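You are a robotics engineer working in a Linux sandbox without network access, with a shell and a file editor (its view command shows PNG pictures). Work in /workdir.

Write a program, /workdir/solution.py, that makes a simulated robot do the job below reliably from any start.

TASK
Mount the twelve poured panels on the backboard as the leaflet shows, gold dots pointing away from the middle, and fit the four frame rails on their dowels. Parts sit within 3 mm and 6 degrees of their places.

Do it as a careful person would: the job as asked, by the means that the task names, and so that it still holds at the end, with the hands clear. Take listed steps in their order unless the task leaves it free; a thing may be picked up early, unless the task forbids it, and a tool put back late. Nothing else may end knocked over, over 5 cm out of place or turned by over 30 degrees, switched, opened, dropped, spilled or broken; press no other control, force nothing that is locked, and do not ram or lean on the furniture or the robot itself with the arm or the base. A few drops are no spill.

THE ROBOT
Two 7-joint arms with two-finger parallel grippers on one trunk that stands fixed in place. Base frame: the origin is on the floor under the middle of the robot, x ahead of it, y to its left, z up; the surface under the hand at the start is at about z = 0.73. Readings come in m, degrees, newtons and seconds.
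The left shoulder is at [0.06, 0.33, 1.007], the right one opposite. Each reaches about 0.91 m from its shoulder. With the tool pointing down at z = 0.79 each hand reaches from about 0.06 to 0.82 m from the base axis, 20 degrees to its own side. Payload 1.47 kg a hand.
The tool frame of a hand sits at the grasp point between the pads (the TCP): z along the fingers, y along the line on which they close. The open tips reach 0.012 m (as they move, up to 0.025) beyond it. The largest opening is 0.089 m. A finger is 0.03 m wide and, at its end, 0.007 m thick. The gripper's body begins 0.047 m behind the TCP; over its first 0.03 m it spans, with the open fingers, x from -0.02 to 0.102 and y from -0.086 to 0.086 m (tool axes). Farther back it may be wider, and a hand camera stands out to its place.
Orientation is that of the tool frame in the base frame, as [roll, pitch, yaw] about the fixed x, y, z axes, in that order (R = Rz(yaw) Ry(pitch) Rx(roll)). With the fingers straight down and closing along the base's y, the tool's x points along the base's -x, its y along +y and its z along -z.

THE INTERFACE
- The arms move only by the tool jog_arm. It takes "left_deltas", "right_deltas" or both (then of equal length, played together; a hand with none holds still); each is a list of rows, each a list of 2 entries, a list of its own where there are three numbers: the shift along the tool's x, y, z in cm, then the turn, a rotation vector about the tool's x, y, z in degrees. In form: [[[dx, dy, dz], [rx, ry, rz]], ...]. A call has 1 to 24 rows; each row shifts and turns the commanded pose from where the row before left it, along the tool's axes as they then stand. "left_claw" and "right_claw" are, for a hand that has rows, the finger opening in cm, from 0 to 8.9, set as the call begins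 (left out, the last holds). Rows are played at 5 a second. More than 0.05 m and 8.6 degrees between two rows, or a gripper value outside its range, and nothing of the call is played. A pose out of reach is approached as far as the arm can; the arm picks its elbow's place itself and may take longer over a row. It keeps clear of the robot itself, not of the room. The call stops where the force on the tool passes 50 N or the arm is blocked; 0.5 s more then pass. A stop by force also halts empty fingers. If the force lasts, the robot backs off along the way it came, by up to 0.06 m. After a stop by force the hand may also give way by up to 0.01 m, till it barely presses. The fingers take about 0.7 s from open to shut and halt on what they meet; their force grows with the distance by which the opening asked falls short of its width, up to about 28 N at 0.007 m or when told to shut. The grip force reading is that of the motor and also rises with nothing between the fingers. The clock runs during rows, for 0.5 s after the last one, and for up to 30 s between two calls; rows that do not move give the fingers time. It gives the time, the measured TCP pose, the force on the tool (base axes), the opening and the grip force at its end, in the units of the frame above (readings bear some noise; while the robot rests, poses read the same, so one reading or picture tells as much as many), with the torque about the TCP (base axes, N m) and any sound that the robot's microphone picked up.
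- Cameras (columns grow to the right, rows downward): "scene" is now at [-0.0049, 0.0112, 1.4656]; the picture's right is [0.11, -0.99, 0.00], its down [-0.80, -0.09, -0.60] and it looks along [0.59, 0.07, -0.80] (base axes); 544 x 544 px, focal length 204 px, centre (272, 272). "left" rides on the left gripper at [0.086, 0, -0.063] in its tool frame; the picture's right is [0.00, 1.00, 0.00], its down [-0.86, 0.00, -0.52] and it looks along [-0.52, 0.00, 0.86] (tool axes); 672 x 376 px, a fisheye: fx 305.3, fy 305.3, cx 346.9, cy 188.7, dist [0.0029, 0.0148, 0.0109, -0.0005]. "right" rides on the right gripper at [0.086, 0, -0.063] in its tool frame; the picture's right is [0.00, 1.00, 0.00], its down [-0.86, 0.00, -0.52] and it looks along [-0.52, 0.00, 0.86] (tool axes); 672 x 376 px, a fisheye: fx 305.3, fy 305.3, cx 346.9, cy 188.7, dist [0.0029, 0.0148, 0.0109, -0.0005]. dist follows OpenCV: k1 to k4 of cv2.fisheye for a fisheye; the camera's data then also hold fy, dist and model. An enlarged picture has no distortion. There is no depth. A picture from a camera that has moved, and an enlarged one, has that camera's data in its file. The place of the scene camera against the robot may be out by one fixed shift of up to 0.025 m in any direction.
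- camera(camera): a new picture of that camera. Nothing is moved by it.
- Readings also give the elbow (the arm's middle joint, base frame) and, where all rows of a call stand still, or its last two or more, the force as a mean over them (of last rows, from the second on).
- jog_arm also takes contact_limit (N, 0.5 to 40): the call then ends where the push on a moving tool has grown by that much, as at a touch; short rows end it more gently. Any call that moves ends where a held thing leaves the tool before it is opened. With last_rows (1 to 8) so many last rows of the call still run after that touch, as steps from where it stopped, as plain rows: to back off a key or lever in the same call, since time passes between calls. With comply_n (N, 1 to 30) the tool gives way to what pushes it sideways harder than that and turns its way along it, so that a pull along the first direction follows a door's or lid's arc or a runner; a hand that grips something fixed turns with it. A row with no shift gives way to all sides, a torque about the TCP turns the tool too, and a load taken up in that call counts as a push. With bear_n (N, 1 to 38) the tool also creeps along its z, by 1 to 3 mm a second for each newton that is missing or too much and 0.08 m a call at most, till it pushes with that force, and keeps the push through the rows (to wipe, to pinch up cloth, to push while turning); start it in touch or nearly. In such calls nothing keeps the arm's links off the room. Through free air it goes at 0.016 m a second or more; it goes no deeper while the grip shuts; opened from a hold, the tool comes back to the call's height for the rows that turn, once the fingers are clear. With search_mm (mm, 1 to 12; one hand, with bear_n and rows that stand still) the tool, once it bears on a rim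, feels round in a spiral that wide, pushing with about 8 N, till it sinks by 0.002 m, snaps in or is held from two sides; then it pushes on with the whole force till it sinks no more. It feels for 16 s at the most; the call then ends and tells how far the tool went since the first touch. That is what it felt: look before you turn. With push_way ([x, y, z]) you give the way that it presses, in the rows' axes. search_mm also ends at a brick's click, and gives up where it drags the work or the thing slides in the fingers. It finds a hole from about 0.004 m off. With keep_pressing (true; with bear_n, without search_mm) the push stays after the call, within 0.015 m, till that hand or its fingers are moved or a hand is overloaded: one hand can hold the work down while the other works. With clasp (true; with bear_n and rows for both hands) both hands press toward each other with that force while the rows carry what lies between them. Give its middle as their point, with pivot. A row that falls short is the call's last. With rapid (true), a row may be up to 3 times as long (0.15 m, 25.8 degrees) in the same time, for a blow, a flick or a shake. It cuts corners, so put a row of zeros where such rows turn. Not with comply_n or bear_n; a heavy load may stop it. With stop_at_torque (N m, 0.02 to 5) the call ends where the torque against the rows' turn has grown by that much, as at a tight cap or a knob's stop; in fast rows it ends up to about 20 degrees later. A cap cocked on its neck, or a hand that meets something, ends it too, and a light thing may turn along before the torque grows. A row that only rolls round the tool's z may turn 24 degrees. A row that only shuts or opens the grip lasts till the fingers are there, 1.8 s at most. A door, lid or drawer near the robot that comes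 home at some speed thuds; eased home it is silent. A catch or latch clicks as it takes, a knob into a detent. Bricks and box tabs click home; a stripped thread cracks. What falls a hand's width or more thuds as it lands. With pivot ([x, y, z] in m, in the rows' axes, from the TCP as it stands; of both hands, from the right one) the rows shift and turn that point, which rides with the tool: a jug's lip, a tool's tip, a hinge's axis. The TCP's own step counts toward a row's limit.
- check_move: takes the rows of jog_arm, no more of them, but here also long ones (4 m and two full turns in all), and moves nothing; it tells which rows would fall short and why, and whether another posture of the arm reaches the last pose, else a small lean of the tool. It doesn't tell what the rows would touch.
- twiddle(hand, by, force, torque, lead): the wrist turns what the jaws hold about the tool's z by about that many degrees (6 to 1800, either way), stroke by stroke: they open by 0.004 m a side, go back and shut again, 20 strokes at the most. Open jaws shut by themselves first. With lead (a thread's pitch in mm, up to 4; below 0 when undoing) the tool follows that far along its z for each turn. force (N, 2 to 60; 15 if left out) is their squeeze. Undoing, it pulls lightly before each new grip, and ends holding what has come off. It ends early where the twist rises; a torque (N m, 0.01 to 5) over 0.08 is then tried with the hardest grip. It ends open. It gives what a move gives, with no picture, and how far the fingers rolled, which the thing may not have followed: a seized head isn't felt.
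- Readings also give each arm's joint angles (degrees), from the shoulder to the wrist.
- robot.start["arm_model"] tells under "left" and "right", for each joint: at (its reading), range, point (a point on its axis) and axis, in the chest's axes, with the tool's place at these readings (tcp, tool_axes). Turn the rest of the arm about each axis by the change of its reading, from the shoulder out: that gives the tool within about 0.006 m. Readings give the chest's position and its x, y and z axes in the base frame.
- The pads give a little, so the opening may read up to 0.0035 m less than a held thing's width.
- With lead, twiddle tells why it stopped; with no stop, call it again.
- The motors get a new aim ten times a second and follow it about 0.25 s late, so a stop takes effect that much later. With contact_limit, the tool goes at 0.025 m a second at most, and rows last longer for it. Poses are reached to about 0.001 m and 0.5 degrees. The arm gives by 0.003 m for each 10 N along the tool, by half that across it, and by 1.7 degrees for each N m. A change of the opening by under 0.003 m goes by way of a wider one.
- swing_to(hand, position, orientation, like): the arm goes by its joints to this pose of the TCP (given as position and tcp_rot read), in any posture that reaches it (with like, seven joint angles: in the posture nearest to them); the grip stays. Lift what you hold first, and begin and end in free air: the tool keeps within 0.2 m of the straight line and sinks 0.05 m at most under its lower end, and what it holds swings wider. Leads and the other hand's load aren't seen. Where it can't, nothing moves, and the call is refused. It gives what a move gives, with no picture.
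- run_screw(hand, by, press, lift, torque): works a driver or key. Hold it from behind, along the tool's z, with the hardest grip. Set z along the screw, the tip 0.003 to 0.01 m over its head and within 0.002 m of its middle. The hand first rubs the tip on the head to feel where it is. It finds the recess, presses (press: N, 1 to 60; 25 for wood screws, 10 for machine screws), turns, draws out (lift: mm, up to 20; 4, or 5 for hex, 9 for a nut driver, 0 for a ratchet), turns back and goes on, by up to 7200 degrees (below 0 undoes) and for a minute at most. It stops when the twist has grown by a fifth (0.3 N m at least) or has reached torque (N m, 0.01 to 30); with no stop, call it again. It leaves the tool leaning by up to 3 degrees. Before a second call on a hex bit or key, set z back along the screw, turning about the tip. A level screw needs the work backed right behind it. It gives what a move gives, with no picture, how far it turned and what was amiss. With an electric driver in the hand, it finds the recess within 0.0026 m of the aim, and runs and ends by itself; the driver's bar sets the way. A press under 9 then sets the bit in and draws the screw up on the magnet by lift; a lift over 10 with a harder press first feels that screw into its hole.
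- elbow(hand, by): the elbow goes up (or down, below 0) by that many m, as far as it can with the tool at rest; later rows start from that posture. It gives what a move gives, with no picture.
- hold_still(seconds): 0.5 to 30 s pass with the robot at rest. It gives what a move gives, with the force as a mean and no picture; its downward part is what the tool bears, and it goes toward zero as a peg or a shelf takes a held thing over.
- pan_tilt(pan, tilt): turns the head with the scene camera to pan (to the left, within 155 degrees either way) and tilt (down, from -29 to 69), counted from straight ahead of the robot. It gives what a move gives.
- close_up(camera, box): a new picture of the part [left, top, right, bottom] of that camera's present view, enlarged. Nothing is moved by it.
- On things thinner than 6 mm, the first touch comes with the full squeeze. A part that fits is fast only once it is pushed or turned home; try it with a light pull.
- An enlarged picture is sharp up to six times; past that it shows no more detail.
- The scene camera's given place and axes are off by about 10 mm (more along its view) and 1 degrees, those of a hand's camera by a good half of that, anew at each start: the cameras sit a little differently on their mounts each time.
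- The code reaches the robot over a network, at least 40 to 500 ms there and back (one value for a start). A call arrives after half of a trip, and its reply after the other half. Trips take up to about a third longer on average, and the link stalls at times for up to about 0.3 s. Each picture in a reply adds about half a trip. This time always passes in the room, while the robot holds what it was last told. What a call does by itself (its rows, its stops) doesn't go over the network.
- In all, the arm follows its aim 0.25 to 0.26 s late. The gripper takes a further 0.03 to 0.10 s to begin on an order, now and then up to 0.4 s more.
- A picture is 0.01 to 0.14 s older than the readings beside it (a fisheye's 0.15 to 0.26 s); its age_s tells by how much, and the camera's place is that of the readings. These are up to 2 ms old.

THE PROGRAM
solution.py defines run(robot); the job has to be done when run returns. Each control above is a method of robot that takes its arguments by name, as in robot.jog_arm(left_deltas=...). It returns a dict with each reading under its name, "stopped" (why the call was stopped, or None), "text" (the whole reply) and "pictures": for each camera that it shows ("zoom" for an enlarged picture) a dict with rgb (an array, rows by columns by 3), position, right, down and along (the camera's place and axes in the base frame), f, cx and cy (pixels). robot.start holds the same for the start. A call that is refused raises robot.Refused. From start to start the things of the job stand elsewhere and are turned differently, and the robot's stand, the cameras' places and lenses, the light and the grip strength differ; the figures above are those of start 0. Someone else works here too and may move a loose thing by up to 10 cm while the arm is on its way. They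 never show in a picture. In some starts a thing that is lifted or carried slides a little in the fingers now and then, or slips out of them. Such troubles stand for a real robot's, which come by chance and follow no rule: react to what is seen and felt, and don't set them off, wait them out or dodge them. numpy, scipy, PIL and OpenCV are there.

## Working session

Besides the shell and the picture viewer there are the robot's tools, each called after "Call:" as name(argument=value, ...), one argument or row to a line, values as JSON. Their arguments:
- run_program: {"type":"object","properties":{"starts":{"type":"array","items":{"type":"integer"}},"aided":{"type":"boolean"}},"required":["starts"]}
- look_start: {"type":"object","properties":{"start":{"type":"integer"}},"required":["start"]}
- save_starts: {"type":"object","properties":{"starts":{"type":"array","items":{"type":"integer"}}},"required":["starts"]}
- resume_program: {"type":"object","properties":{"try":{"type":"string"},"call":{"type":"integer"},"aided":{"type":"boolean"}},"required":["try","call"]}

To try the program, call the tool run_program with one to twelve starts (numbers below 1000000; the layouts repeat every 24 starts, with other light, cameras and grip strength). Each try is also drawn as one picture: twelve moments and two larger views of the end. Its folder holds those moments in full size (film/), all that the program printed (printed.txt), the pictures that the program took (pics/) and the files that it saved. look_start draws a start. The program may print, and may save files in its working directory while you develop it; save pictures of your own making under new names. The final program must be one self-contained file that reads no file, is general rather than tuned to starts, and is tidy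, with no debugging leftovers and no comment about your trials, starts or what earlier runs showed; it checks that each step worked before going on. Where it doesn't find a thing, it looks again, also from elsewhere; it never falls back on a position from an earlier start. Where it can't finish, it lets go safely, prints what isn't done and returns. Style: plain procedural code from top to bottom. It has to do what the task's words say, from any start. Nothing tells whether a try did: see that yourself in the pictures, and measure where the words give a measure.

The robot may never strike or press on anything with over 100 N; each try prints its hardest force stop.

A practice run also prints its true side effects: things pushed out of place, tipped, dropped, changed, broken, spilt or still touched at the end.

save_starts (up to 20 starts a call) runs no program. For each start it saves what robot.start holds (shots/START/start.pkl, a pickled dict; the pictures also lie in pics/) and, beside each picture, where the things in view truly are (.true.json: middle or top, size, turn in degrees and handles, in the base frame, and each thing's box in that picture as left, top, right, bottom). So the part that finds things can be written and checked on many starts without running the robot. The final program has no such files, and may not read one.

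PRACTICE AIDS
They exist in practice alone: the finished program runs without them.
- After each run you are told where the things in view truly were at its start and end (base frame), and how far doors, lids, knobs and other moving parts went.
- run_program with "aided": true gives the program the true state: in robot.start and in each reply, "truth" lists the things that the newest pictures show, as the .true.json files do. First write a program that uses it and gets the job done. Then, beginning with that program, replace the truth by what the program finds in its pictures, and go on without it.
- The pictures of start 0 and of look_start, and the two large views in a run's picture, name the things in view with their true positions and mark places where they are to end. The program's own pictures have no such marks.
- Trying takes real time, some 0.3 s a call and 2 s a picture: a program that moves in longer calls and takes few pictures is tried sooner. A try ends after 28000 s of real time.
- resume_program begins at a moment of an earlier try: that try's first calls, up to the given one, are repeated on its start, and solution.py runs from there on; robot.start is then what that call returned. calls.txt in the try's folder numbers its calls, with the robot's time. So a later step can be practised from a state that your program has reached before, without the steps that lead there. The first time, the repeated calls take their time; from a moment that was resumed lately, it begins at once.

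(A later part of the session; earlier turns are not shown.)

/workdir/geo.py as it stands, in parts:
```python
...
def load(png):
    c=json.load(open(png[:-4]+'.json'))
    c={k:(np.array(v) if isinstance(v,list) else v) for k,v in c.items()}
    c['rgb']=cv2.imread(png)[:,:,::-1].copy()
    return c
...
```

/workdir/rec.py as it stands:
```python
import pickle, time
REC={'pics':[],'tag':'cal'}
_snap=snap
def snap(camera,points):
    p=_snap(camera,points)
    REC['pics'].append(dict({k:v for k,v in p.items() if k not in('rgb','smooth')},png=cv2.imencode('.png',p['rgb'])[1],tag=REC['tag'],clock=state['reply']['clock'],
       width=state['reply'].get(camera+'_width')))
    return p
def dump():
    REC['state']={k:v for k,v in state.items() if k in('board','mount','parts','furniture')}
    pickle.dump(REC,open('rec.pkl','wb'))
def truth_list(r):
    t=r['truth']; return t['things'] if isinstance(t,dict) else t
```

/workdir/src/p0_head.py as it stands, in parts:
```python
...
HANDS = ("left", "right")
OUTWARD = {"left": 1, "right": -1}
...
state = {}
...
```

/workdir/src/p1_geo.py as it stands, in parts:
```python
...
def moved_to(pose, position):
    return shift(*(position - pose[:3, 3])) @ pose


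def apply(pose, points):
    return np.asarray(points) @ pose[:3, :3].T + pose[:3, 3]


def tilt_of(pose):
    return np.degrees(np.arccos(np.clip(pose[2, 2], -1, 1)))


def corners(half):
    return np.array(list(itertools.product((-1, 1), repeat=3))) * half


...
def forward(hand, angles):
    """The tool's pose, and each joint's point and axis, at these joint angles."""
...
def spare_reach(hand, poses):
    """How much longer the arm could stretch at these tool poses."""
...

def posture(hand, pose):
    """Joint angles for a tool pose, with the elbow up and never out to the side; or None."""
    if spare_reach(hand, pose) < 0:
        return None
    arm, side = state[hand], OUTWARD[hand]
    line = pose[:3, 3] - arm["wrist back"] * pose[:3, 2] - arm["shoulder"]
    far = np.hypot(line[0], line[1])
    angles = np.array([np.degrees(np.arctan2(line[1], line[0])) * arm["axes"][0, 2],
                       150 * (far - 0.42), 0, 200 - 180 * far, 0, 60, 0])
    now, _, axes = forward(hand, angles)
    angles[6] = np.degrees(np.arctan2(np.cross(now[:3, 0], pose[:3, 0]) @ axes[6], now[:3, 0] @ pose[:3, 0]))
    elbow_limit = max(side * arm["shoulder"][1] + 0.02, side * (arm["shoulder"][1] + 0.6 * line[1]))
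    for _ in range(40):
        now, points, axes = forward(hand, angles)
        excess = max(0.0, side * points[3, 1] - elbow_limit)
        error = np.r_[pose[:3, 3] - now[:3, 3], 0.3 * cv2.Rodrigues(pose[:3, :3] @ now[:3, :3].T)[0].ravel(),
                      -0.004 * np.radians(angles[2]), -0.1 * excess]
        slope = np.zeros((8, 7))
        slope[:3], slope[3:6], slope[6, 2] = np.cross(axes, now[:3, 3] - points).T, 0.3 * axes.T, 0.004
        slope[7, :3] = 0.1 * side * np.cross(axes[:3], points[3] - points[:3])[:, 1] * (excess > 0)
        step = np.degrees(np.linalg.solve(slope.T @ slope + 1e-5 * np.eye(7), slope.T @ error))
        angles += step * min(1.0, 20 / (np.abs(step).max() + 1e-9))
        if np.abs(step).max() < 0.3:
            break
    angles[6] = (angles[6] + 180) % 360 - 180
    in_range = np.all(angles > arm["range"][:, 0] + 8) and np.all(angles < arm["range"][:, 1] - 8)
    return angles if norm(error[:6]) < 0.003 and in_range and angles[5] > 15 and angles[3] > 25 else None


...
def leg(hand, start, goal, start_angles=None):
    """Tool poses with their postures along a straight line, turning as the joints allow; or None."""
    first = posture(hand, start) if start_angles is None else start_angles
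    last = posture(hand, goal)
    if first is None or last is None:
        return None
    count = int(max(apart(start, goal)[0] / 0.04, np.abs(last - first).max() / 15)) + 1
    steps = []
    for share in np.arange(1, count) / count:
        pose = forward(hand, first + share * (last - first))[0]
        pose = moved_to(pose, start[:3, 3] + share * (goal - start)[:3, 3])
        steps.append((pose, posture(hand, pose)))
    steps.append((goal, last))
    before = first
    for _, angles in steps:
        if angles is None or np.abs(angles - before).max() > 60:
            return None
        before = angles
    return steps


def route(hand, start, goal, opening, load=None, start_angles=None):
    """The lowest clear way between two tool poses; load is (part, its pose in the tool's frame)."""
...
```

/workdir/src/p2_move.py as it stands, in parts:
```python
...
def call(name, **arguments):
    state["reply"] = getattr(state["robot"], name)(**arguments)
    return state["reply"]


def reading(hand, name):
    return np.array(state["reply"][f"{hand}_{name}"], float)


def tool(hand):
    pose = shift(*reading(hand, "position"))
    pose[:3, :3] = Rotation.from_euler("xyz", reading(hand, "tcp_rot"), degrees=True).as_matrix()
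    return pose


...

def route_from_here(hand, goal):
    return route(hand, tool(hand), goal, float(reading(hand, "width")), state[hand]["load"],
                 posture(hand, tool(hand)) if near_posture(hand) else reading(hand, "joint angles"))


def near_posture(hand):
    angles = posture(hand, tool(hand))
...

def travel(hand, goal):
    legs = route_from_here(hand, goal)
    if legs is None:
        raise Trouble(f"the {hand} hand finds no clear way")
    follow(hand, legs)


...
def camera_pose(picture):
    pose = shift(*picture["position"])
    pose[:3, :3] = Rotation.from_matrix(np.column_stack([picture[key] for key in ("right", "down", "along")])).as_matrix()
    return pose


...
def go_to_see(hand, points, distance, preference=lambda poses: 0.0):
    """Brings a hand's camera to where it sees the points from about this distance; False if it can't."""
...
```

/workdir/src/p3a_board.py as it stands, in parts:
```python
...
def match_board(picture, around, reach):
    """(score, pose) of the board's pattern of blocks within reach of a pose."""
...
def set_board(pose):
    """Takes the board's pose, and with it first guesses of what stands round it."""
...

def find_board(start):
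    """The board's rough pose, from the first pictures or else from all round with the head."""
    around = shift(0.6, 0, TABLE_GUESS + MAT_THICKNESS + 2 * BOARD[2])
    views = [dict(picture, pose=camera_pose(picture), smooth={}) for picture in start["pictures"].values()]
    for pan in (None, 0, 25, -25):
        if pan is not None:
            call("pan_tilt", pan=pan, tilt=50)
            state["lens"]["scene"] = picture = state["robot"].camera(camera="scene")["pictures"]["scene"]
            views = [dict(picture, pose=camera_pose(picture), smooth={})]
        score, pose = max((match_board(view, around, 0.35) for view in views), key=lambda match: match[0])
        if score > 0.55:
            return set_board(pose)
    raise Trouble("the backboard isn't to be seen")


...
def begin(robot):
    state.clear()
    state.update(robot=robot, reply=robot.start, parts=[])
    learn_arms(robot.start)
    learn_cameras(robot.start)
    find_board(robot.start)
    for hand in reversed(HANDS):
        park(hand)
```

```bash
cd /workdir; python3 - <<'E'
s=open('src/p1_geo.py').read()
a=s.index('def posture('); b=s.index('    elbow_limit =')
s=s[:a]+'''def posture(hand, pose, like=None):
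    """Joint angles for a tool pose, with the elbow up and never out to the side; or None."""
    if spare_reach(hand, pose) < 0:
        return None
    arm, side = state[hand], OUTWARD[hand]
    line = pose[:3, 3] - arm["wrist back"] * pose[:3, 2] - arm["shoulder"]
    if like is None:
        far = np.hypot(line[0], line[1])
        like = np.array([np.degrees(np.arctan2(line[1], line[0])) * arm["axes"][0, 2],
                         150 * (far - 0.42), 0, 200 - 180 * far, 0, 60, 0])
        now, _, axes = forward(hand, like)
        like[6] = np.degrees(np.arctan2(np.cross(now[:3, 0], pose[:3, 0]) @ axes[6], now[:3, 0] @ pose[:3, 0]))
    angles = like.copy()
'''+s[b:]
s=s.replace("-0.004 * np.radians(angles[2]), -0.1","0.004 * np.radians(like[2] - angles[2]), -0.1")
s=s.replace('''        pose = forward(hand, first + share * (last - first))[0]
        pose = moved_to(pose, start[:3, 3] + share * (goal - start)[:3, 3])
        steps.append((pose, posture(hand, pose)))''','''        like = first + share * (last - first)
        pose = moved_to(forward(hand, like)[0], start[:3, 3] + share * (goal - start)[:3, 3])
        steps.append((pose, posture(hand, pose, like)))''')
open('src/p1_geo.py','w').write(s)
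s=open('src/p2_move.py').read()
a=s.index('def route_from_here('); b=s.index('def travel(')
s=s[:a]+'''def route_from_here(hand, goal):
    return route(hand, tool(hand), goal, float(reading(hand, "width")), state[hand]["load"],
                 reading(hand, "joint angles"))


'''+s[b:]
open('src/p2_move.py','w').write(s)
E
cat > mock.py <<'E'
import sys,pickle,time
for f in ('src/p0_head','src/p1_geo','src/p2_move','src/p3a_board','src/p4_plan','devlib'): exec(open(f+'.py').read())
np.set_printoptions(suppress=True,linewidth=150,precision=3)
class Mock:
    class Refused(Exception): pass
    def __init__(s,n): s.start=pickle.load(open(f'shots/{n}/start.pkl','rb')); s.r=dict(s.start); s.n=0; s.ey=0; s.low=9
    def swing_to(s,hand,position,like,orientation):
        q0=np.array(s.r[hand+'_joint angles']); s.n+=1
        for t in np.linspace(0,1,6):
            T,p,_=forward(hand,q0+t*(np.array(like)-q0)); s.low=min(s.low,T[2,3])
            if hand=='right': s.ey=min(s.ey,p[3,1])
        s.r=dict(s.r,**{hand+'_position':position,hand+'_tcp_rot':orientation,hand+'_joint angles':like}); return s.r
    def jog_arm(s,**k): return s.r
if __name__=='__main__':
  for n in range(24):
    m=Mock(n); t0=time.time()
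    try: begin(m)
    except Trouble as e: print(n,e); continue
    a=(m.n,round(m.ey,3),m.start['right_elbow'][1]); m.ey=0; out=[]
    for hand in HANDS:
        for spin, distance in ((-135, 0.26), (-70, 0.34), (0, 0.26), (70, 0.26), (135, 0.34)):
            ahead = np.arctan2(*(state["board"][:3, 3] - state[hand]["shoulder"])[1::-1]) + np.radians(spin)
            wanted = np.array([np.cos(ahead), np.sin(ahead), 0])
            points = apply(state["board"], corners(np.array([0.085, 0.117, 0])))
            ok=go_to_see(hand, points, distance, lambda poses: 1.5 * (1 - poses[:, :3, 0] @ wanted))
            out.append(f"{reading(hand,'joint angles')[6]:.0f}/{180-tilt_of(tool(hand)):.0f}" if ok else 'X')
    print(n,state['board'][:2,3],a,m.n,round(m.ey,3),round(m.low,2),' '.join(out),round(time.time()-t0))
E
python3 mock.py
```

```text
0 [0.498 0.048] (4, np.float64(-0.45), -0.4512) 22 -0.35 0.92 -158/12 -73/12 41/12 41/12 136/12 115/12 65/0 50/12 -40/12 -140/0 1
1 [0.648 0.102] (4, np.float64(-0.402), -0.3999) 26 -0.349 0.92 -163/0 -79/12 23/12 23/12 122/12 116/12 44/12 41/12 -76/24 -113/0 1
2 [0.492 0.051] (5, np.float64(-0.442), -0.4427) 23 -0.351 0.92 -158/12 -73/12 41/12 41/12 136/12 116/12 66/0 51/12 -40/12 -140/0 1
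3 [0.555 0.048] (4, np.float64(-0.452), -0.452) 23 -0.35 0.92 -157/12 -74/12 36/12 36/12 132/12 113/12 62/0 45/12 -47/0 -144/0 1
4 [0.603 0.147] (3, np.float64(-0.363), -0.3516) 24 -0.35 0.92 -166/12 -81/12 22/12 22/12 118/12 120/12 44/12 47/12 -70/24 -141/0 1
5 the right hand finds no clear way
6 the right hand finds no clear way
7 [0.606 0.15 ] (5, np.float64(-0.364), -0.3426) 28 -0.35 0.92 -167/12 -84/12 21/12 21/12 121/12 121/12 44/12 47/12 -70/24 -141/0 1
8 the right hand finds no clear way
9 [0.624 0.027] (5, np.float64(-0.423), -0.425) 25 -0.345 0.92 -156/0 -70/12 33/12 33/12 128/12 109/12 57/0 38/12 -53/0 -145/0 1
10 the right hand finds no clear way
11 the right hand finds no clear way
12 [0.708 0.099] (7, np.float64(-0.411), -0.4105) 26 -0.35 0.93 -164/0 -79/12 21/12 21/12 109/0 117/12 36/12 37/12 -76/24 -146/12 1
13 [0.639 0.003] (6, np.float64(-0.492), -0.4923) 27 -0.343 0.92 -154/0 -69/12 34/12 34/12 120/0 107/12 54/0 34/12 -55/0 -121/0 1
14 [0.651 0.105] (4, np.float64(-0.401), -0.3953) 25 -0.349 0.92 -164/0 -79/12 23/12 23/12 122/12 116/12 44/12 41/12 -76/24 -141/12 1
15 [0.54  0.051] (4, np.float64(-0.44), -0.4406) 23 -0.35 0.92 -157/12 -74/12 37/12 37/12 133/12 113/12 63/0 46/12 -46/0 -142/0 1
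16 [0.504 0.102] (4, np.float64(-0.397), -0.3944) 22 -0.351 0.92 -160/12 -78/12 33/12 33/12 132/12 120/12 69/0 54/12 -72/24 -137/0 1
17 [0.624 0.12 ] (4, np.float64(-0.407), -0.4044) 26 -0.35 0.92 -164/12 -78/12 23/12 23/12 119/12 118/12 47/12 46/12 -74/24 -144/0 1
18 [0.501 0.054] (4, np.float64(-0.457), -0.4558) 22 -0.351 0.92 -158/12 -73/12 39/12 39/12 136/12 116/12 65/0 50/12 -41/12 -140/0 1
19 the left hand finds no clear way
20 [0.597 0.048] (6, np.float64(-0.471), -0.4716) 27 -0.348 0.92 -158/12 -74/12 33/12 33/12 129/12 112/12 60/0 42/12 -50/0 -142/0 1
21 [0.606 0.156] (7, np.float64(-0.358), -0.3504) 29 -0.35 0.92 -163/12 -84/12 20/12 20/12 121/12 121/12 45/12 48/12 -70/24 -107/0 1
22 [0.645 0.048] (4, np.float64(-0.459), -0.4583) 26 -0.346 0.92 -158/0 -73/12 29/12 29/12 126/12 111/12 57/0 38/12 -52/0 -145/0 1
23 [0.651 0.006] (6, np.float64(-0.494), -0.4942) 25 -0.343 0.92 -155/0 -69/12 33/12 33/12 119/0 107/12 54/0 34/12 -56/0 -121/0 1
```

```bash
cd /workdir; python3 - <<'E'
s=open('src/p1_geo.py').read()
s=s.replace('''    if like is None:
        far''','''    margin = 8 if like is None else -0.5
    if like is None:
        far''').replace('''arm["range"][:, 0] + 8) and np.all(angles < arm["range"][:, 1] - 8)''','''arm["range"][:, 0] + margin) and np.all(angles < arm["range"][:, 1] - margin)''')
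open('src/p1_geo.py','w').write(s)
s=open('src/p3a_board.py').read()
s=s.replace('''    views = [dict(picture, pose=camera_pose(picture), smooth={}) for picture in start["pictures"].values()]
    for pan in (None, 0, 25, -25):
        if pan is not None:
            call("pan_tilt", pan=pan, tilt=50)
            state["lens"]["scene"] = picture = state["robot"].camera(camera="scene")["pictures"]["scene"]
            views = [dict(picture, pose=camera_pose(picture), smooth={})]
        score, pose = max((match_board(view, around, 0.35) for view in views), key=lambda match: match[0])
        if score > 0.55:
            return set_board(pose)
''','''    for camera, pan in (("left", None), ("right", None), ("scene", None), ("scene", 25), ("scene", -25), ("scene", 0)):
        if pan is not None:
            call("pan_tilt", pan=pan, tilt=50)
            state["lens"][camera] = state["robot"].camera(camera=camera)["pictures"][camera]
        picture = state["lens"][camera]
        score, pose = match_board(dict(picture, pose=camera_pose(picture), smooth={}), around, 0.35)
        if score > 0.6:
            set_board(pose)
            return
''').replace("def find_board(start):","def find_board():").replace("find_board(robot.start)","find_board()")
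s=s.replace("((-135, 0.26), (-70, 0.34), (0, 0.26), (70, 0.26), (135, 0.34))","((-140, 0.26), (-80, 0.34), (0, 0.26), (80, 0.26), (140, 0.34))").replace("1.5 * (1 - poses","4 * (1 - poses")
open('src/p3a_board.py','w').write(s)
s=open('mock.py').read().replace("((-135, 0.26), (-70, 0.34), (0, 0.26), (70, 0.26), (135, 0.34))","((-140, 0.26), (-80, 0.34), (0, 0.26), (80, 0.26), (140, 0.34))").replace("1.5 * (1 - poses","4 * (1 - poses").replace("range(24)","(0,5,6,8,10,11,12,19)")
open('mock.py','w').write(s)
E
python3 mock.py; cat src/p0_head.py src/p1_geo.py src/p2_move.py src/p3a_board.py src/p4_plan.py devlib.py rec.py ds.py > solution.py
```

```text
0 [0.498 0.048] (4, np.float64(-0.45), -0.4512) 24 -0.35 0.92 -158/12 -73/12 41/12 49/12 127/12 115/12 65/0 50/12 -40/12 -140/0 1
5 [ 0.651 -0.003] (6, np.float64(-0.495), -0.4939) 26 -0.342 0.92 -154/0 -66/12 34/12 106/12 115/0 106/12 53/0 33/12 -56/0 -149/0 1
6 the right hand finds no clear way
8 [ 0.702 -0.003] (6, np.float64(-0.486), -0.4862) 29 -0.341 0.92 -152/12 -69/12 30/12 107/12 118/0 106/12 82/0 30/12 -86/24 -124/0 1
10 the right hand finds no clear way
11 [0.645 0.096] (5, np.float64(-0.394), -0.3941) 29 -0.349 0.92 -163/0 -76/12 25/12 97/12 127/12 115/12 70/12 41/12 -77/24 -138/12 1
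12 [0.708 0.099] (7, np.float64(-0.411), -0.4105) 27 -0.35 0.92 -164/0 -79/12 21/12 97/12 126/12 117/12 91/0 37/12 -76/24 -146/12 1
19 the left hand finds no clear way
```

```bash
cd /workdir && ls -la && wc -l src/* *.py && cat src/p0_head.py src/p1_geo.py
```

```text
total 140
drwxr-xr-x  8 agent agent  4096 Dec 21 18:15 .
drwxr-xr-x 22 root  root   4096 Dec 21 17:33 ..
-rw-r--r--  1 agent agent   544 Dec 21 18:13 boards.pkl
-rw-r--r--  1 agent agent   324 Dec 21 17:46 cal0.pkl
-rw-r--r--  1 agent agent  2316 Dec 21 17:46 cal_off.py
-rw-r--r--  1 agent agent  2495 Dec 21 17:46 cal_off2.py
-rw-r--r--  1 agent agent  2019 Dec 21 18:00 devlib.py
-rw-r--r--  1 agent agent  2263 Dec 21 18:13 ds.py
-rw-r--r--  1 agent agent  1133 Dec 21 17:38 ex1.py
-rw-r--r--  1 agent agent  1284 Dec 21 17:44 ex2.py
-rw-r--r--  1 agent agent  1720 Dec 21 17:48 ex3.py
-rw-r--r--  1 agent agent  1618 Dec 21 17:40 geo.py
-rw-r--r--  1 agent agent  4088 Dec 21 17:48 lib0.py
-rw-r--r--  1 agent agent  1055 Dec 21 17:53 mn.py
-rw-r--r--  1 agent agent  1710 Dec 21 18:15 mock.py
-rw-r--r--  1 agent agent   593 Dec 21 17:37 mont.py
drwxr-xr-x  2 agent agent  4096 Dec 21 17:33 pics
-rw-r--r--  1 agent agent  1341 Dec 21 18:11 plantest.py
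-rw-r--r--  1 agent agent   573 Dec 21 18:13 rec.py
drwxr-xr-x  7 agent agent  4096 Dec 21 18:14 runs
drwxr-xr-x 26 agent agent  4096 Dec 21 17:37 shots
-rw-r--r--  1 agent agent 40298 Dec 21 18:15 solution.py
drwxr-xr-x  2 agent agent  4096 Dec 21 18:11 src
drwxr-xr-x  3 agent agent  4096 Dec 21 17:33 start0
-rw-r--r--  1 agent agent   570 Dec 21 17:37 summ.py
drwxr-xr-x  2 agent agent  4096 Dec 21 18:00 v
    43 src/p0_head.py
   235 src/p1_geo.py
   217 src/p2_move.py
   122 src/p3a_board.py
   175 src/p4_plan.py
    46 cal_off.py
    38 cal_off2.py
    36 devlib.py
    39 ds.py
    23 ex1.py
    28 ex2.py
    43 ex3.py
    33 geo.py
    82 lib0.py
    19 mn.py
    27 mock.py
    12 mont.py
    20 plantest.py
    13 rec.py
   880 solution.py
     9 summ.py
  2140 total
"""Mounts the twelve poured panels and the four frame rails on the backboard.

Poses are 4 x 4 matrices in the base frame; lengths are in m and angles in degrees.
The board's frame lies on the middle of its top, with x away from the robot and z up.
A part's frame lies in its middle, with z up as it is mounted; a rail runs along its x.
"""
import itertools

import cv2
import numpy as np
from numpy.linalg import inv, norm
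from scipy.optimize import least_squares
from scipy.spatial.transform import Rotation

HANDS = ("left", "right")
OUTWARD = {"left": 1, "right": -1}

# The kit.
PANEL = np.array([0.025, 0.025, 0.008])         # half sizes
LONG_RAIL = np.array([0.149, 0.009, 0.014])
SHORT_RAIL = np.array([0.0985, 0.009, 0.014])
BOARD = np.array([0.122, 0.154, 0.005])         # with the battens round it
PITCH = 0.064
CELLS = np.array([(i * PITCH, j * PITCH, 0) for i in (1, 0, -1) for j in (1.5, 0.5, -0.5, -1.5)])
BLOCK_WIDTH, BLOCK_HEIGHT, DOWEL_HEIGHT = 0.0245, 0.006, 0.012
MAT_THICKNESS = 0.011
TABLE_GUESS = 0.73

# The hand.
OPEN = 0.089
FINGER_HALF_WIDTH = 0.015
HOVER = 0.065
STRETCH_MARGIN = 0.006
ROLLS = np.array([0, 8, -8, 16, -16, 24, -24])
REGRIP_COST = 3.0

state = {}


class Trouble(Exception):
    """A step didn't work; the message says which."""


# ---------------------------------------------------------------- geometry

def shift(x=0.0, y=0.0, z=0.0):
    pose = np.eye(4)
    pose[:3, 3] = x, y, z
    return pose


def twist(six):
    """The pose with this shift and this rotation vector (radians)."""
    pose = shift(*six[:3])
    pose[:3, :3] = cv2.Rodrigues(np.array(six[3:], float))[0]
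    return pose


def turn(axis, degrees):
    return twist(np.radians(degrees) * np.eye(6)[3 + "xyz".index(axis)])


def six_of(pose):
    return np.r_[pose[:3, 3], Rotation.from_matrix(pose[:3, :3]).as_rotvec()]


def apart(a, b):
    """Distance and angle between two poses."""
    six = six_of(inv(a) @ b)
    return norm(six[:3]), np.degrees(norm(six[3:]))


def moved_to(pose, position):
    return shift(*(position - pose[:3, 3])) @ pose


def apply(pose, points):
    return np.asarray(points) @ pose[:3, :3].T + pose[:3, 3]


def tilt_of(pose):
    return np.degrees(np.arccos(np.clip(pose[2, 2], -1, 1)))


def corners(half):
    return np.array(list(itertools.product((-1, 1), repeat=3))) * half


def box_points(low, high, step):
    """Points all over the faces of a box."""
    ticks = [np.linspace(a, b, 2 + int(abs(b - a) / step)) for a, b in zip(low, high)]
    points = np.stack(np.meshgrid(*ticks), -1).reshape(-1, 3)
    return points[(np.isclose(points, low) | np.isclose(points, high)).any(1)]


def gap(points, boxes):
    """Least distance from the points to the boxes (pose, half size); negative inside one."""
    middle = (points.min(0) + points.max(0)) / 2
    radius = norm(points - middle, axis=1).max()
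    least = 0.05
    for pose, half in boxes:
        if (np.abs((middle - pose[:3, 3]) @ pose[:3, :3]) - half).max() - radius < least:
            out = np.abs((points - pose[:3, 3]) @ pose[:3, :3]) - half
            least = min(least, (norm(np.maximum(out, 0), axis=1) + np.minimum(out.max(1), 0)).min())
    return least


DOWN = turn("y", 180)


# ---------------------------------------------------------------- the arms' geometry

def learn_arms(start):
    chest = shift(*start["chest position"])
    chest[:3, :3] = np.array(start["chest axes"]).T
    for hand in HANDS:
        model = start["arm_model"][hand]
        axes = np.array(model["axis"]) @ chest[:3, :3].T
        axes /= norm(axes, axis=1)[:, None]
        points = apply(chest, model["point"])
        tip = shift(*model["tcp"])
        tip[:3, :3] = Rotation.from_matrix(np.array(model["tool_axes"]).T).as_matrix()
        tip = chest @ tip
        wrist = apply(inv(tip), points[4])
        state[hand] = {
            "at": np.array(model["at"]), "range": np.array(model["range"]), "axes": axes,
            "points": points, "tip": tip, "cross": np.cross(np.eye(3), axes[:, None]),
            "shoulder": points[1], "wrist back": -wrist[2], "wrist out": norm(wrist[:2]),
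            "length": norm(points[3] - points[1]) + norm(points[4] - points[3]), "load": None}


def forward(hand, angles):
    """The tool's pose, and each joint's point and axis, at these joint angles."""
    arm = state[hand]
    change = np.radians(angles - arm["at"])[:, None, None]
    turns = np.eye(3) + np.sin(change) * arm["cross"] + (1 - np.cos(change)) * arm["cross"] @ arm["cross"]
    pose, points, axes = np.eye(4), np.empty((7, 3)), np.empty((7, 3))
    for k in range(7):
        points[k], axes[k] = apply(pose, arm["points"][k]), pose[:3, :3] @ arm["axes"][k]
        pose[:3, :3] = pose[:3, :3] @ turns[k]
        pose[:3, 3] = points[k] - pose[:3, :3] @ arm["points"][k]
    return pose @ arm["tip"], points, axes


def spare_reach(hand, poses):
    """How much longer the arm could stretch at these tool poses."""
    arm = state[hand]
    way = poses[..., :3, 2]
    line = poses[..., :3, 3] - arm["wrist back"] * way - arm["shoulder"]
    along = (line * way).sum(-1)
    across = norm(line - along[..., None] * way, axis=-1) - arm["wrist out"]
    return arm["length"] - STRETCH_MARGIN - np.hypot(along, across)


def posture(hand, pose, like=None):
    """Joint angles for a tool pose, with the elbow up and never out to the side; or None."""
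    if spare_reach(hand, pose) < 0:
        return None
    arm, side = state[hand], OUTWARD[hand]
    line = pose[:3, 3] - arm["wrist back"] * pose[:3, 2] - arm["shoulder"]
    margin = 8 if like is None else -0.5
    if like is None:
        far = np.hypot(line[0], line[1])
        like = np.array([np.degrees(np.arctan2(line[1], line[0])) * arm["axes"][0, 2],
                         150 * (far - 0.42), 0, 200 - 180 * far, 0, 60, 0])
        now, _, axes = forward(hand, like)
        like[6] = np.degrees(np.arctan2(np.cross(now[:3, 0], pose[:3, 0]) @ axes[6], now[:3, 0] @ pose[:3, 0]))
    angles = like.copy()
    elbow_limit = max(side * arm["shoulder"][1] + 0.02, side * (arm["shoulder"][1] + 0.6 * line[1]))
    for _ in range(40):
        now, points, axes = forward(hand, angles)
        excess = max(0.0, side * points[3, 1] - elbow_limit)
        error = np.r_[pose[:3, 3] - now[:3, 3], 0.3 * cv2.Rodrigues(pose[:3, :3] @ now[:3, :3].T)[0].ravel(),
                      0.004 * np.radians(like[2] - angles[2]), -0.1 * excess]
        slope = np.zeros((8, 7))
        slope[:3], slope[3:6], slope[6, 2] = np.cross(axes, now[:3, 3] - points).T, 0.3 * axes.T, 0.004
        slope[7, :3] = 0.1 * side * np.cross(axes[:3], points[3] - points[:3])[:, 1] * (excess > 0)
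        step = np.degrees(np.linalg.solve(slope.T @ slope + 1e-5 * np.eye(7), slope.T @ error))
        angles += step * min(1.0, 20 / (np.abs(step).max() + 1e-9))
        if np.abs(step).max() < 0.3:
            break
    angles[6] = (angles[6] + 180) % 360 - 180
    in_range = np.all(angles > arm["range"][:, 0] + margin) and np.all(angles < arm["range"][:, 1] - margin)
    return angles if norm(error[:6]) < 0.003 and in_range and angles[5] > 15 and angles[3] > 25 else None


def tip_reach(opening):
    """How far the fingertips stand beyond the TCP at this opening."""
    return np.sqrt(0.055 ** 2 - (opening / 2 - 0.009) ** 2) - 0.030


def finger_points(opening):
    key = ("fingers", round(opening, 3))
    if key not in state:
        inner, tip = opening / 2, tip_reach(opening)
        finger = np.vstack([
            box_points((-FINGER_HALF_WIDTH, inner, tip - 0.02), (FINGER_HALF_WIDTH, inner + 0.007, tip), 0.004),
            box_points((-FINGER_HALF_WIDTH, inner, tip - 0.04), (FINGER_HALF_WIDTH, inner + 0.012, tip - 0.02), 0.01),
            box_points((-0.012, inner, -0.047), (0.012, inner + 0.042, tip - 0.045), 0.012)])
        state[key] = np.vstack([finger, finger * (1, -1, 1)])
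    return state[key]


BODY_POINTS = np.vstack([box_points((-0.02, -0.05, -0.077), (0.02, 0.05, -0.047), 0.02),
                         box_points((0.04, -0.03, -0.12), (0.104, 0.03, -0.047), 0.02),
                         box_points((-0.042, -0.056, -0.16), (0.042, 0.056, -0.07), 0.03),
                         box_points((-0.055, -0.055, -0.3), (0.055, 0.055, -0.16), 0.04)])


def parked(hand):
    """Where a hand waits, ahead of its shoulder."""
    return shift(*state[hand]["shoulder"] + (0.25, 0, -0.03)) @ turn("z", 90 * OUTWARD[hand]) @ DOWN


def obstacles(hand, but=None):
    """All that is known to be in a hand's way, as boxes; the other hand counts as parked."""
    parts = [(part["pose"], part["half"]) for part in state["parts"]
             if part is not but and part["pose"] is not None]
    others = [(shift(*parked(other)[:3, 3] + (-0.1, 0, 0.16)), np.array([0.18, 0.12, 0.2]))
              for other in HANDS if hand not in (other, None)]
    return list(state["furniture"].values()) + parts + others


def room_for_hand(pose, opening, boxes):
    """The fingers' clearance at a pose; the hand's body has to keep 6 mm more."""
    return min(gap(apply(pose, finger_points(opening)), boxes), gap(apply(pose, BODY_POINTS), boxes) - 0.006)


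def leg(hand, start, goal, start_angles=None):
    """Tool poses with their postures along a straight line, turning as the joints allow; or None."""
    first = posture(hand, start) if start_angles is None else start_angles
    last = posture(hand, goal)
    if first is None or last is None:
        return None
    count = int(max(apart(start, goal)[0] / 0.04, np.abs(last - first).max() / 15)) + 1
    steps = []
    for share in np.arange(1, count) / count:
        like = first + share * (last - first)
        pose = moved_to(forward(hand, like)[0], start[:3, 3] + share * (goal - start)[:3, 3])
        steps.append((pose, posture(hand, pose, like)))
    steps.append((goal, last))
    before = first
    for _, angles in steps:
        if angles is None or np.abs(angles - before).max() > 60:
            return None
        before = angles
    return steps


def route(hand, start, goal, opening, load=None, start_angles=None):
    """The lowest clear way between two tool poses; load is (part, its pose in the tool's frame)."""
    part, held = load or (None, None)
    boxes = obstacles(hand, but=part)
    carried = apply(held, box_points(-part["half"], part["half"], 0.012)) if load else None

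    def room(pose):
        free = room_for_hand(pose, opening, boxes)
        return min(free, gap(apply(pose, carried), boxes)) if load else free

    needed = min(0.012, room(start) - 0.002, room(goal) - 0.002)
    lane = state["board"][0, 3] - 0.06
    for rise, back in itertools.product((0, 0.03, 0.07, 0.12, 0.18), (1.0, lane, lane - 0.08)):
        height = min(start[2, 3], goal[2, 3]) + rise
        stops = [start] + [moved_to(end, np.array([min(end[0, 3], back), end[1, 3], max(end[2, 3], height)]))
                           for end in (start, goal)] + [goal]
        steps, here, angles = [], start, start_angles
        for stop in stops[1:]:
            if stop is goal or min(np.abs(stop - here).max(), np.abs(stop - goal).max()) > 1e-6:
                more = leg(hand, here, stop, angles)
                if more is None or any(room(pose) < needed for pose, _ in more):
                    break
                steps.append(more)
                here, angles = more[-1]
        else:
            return steps
    return None
```

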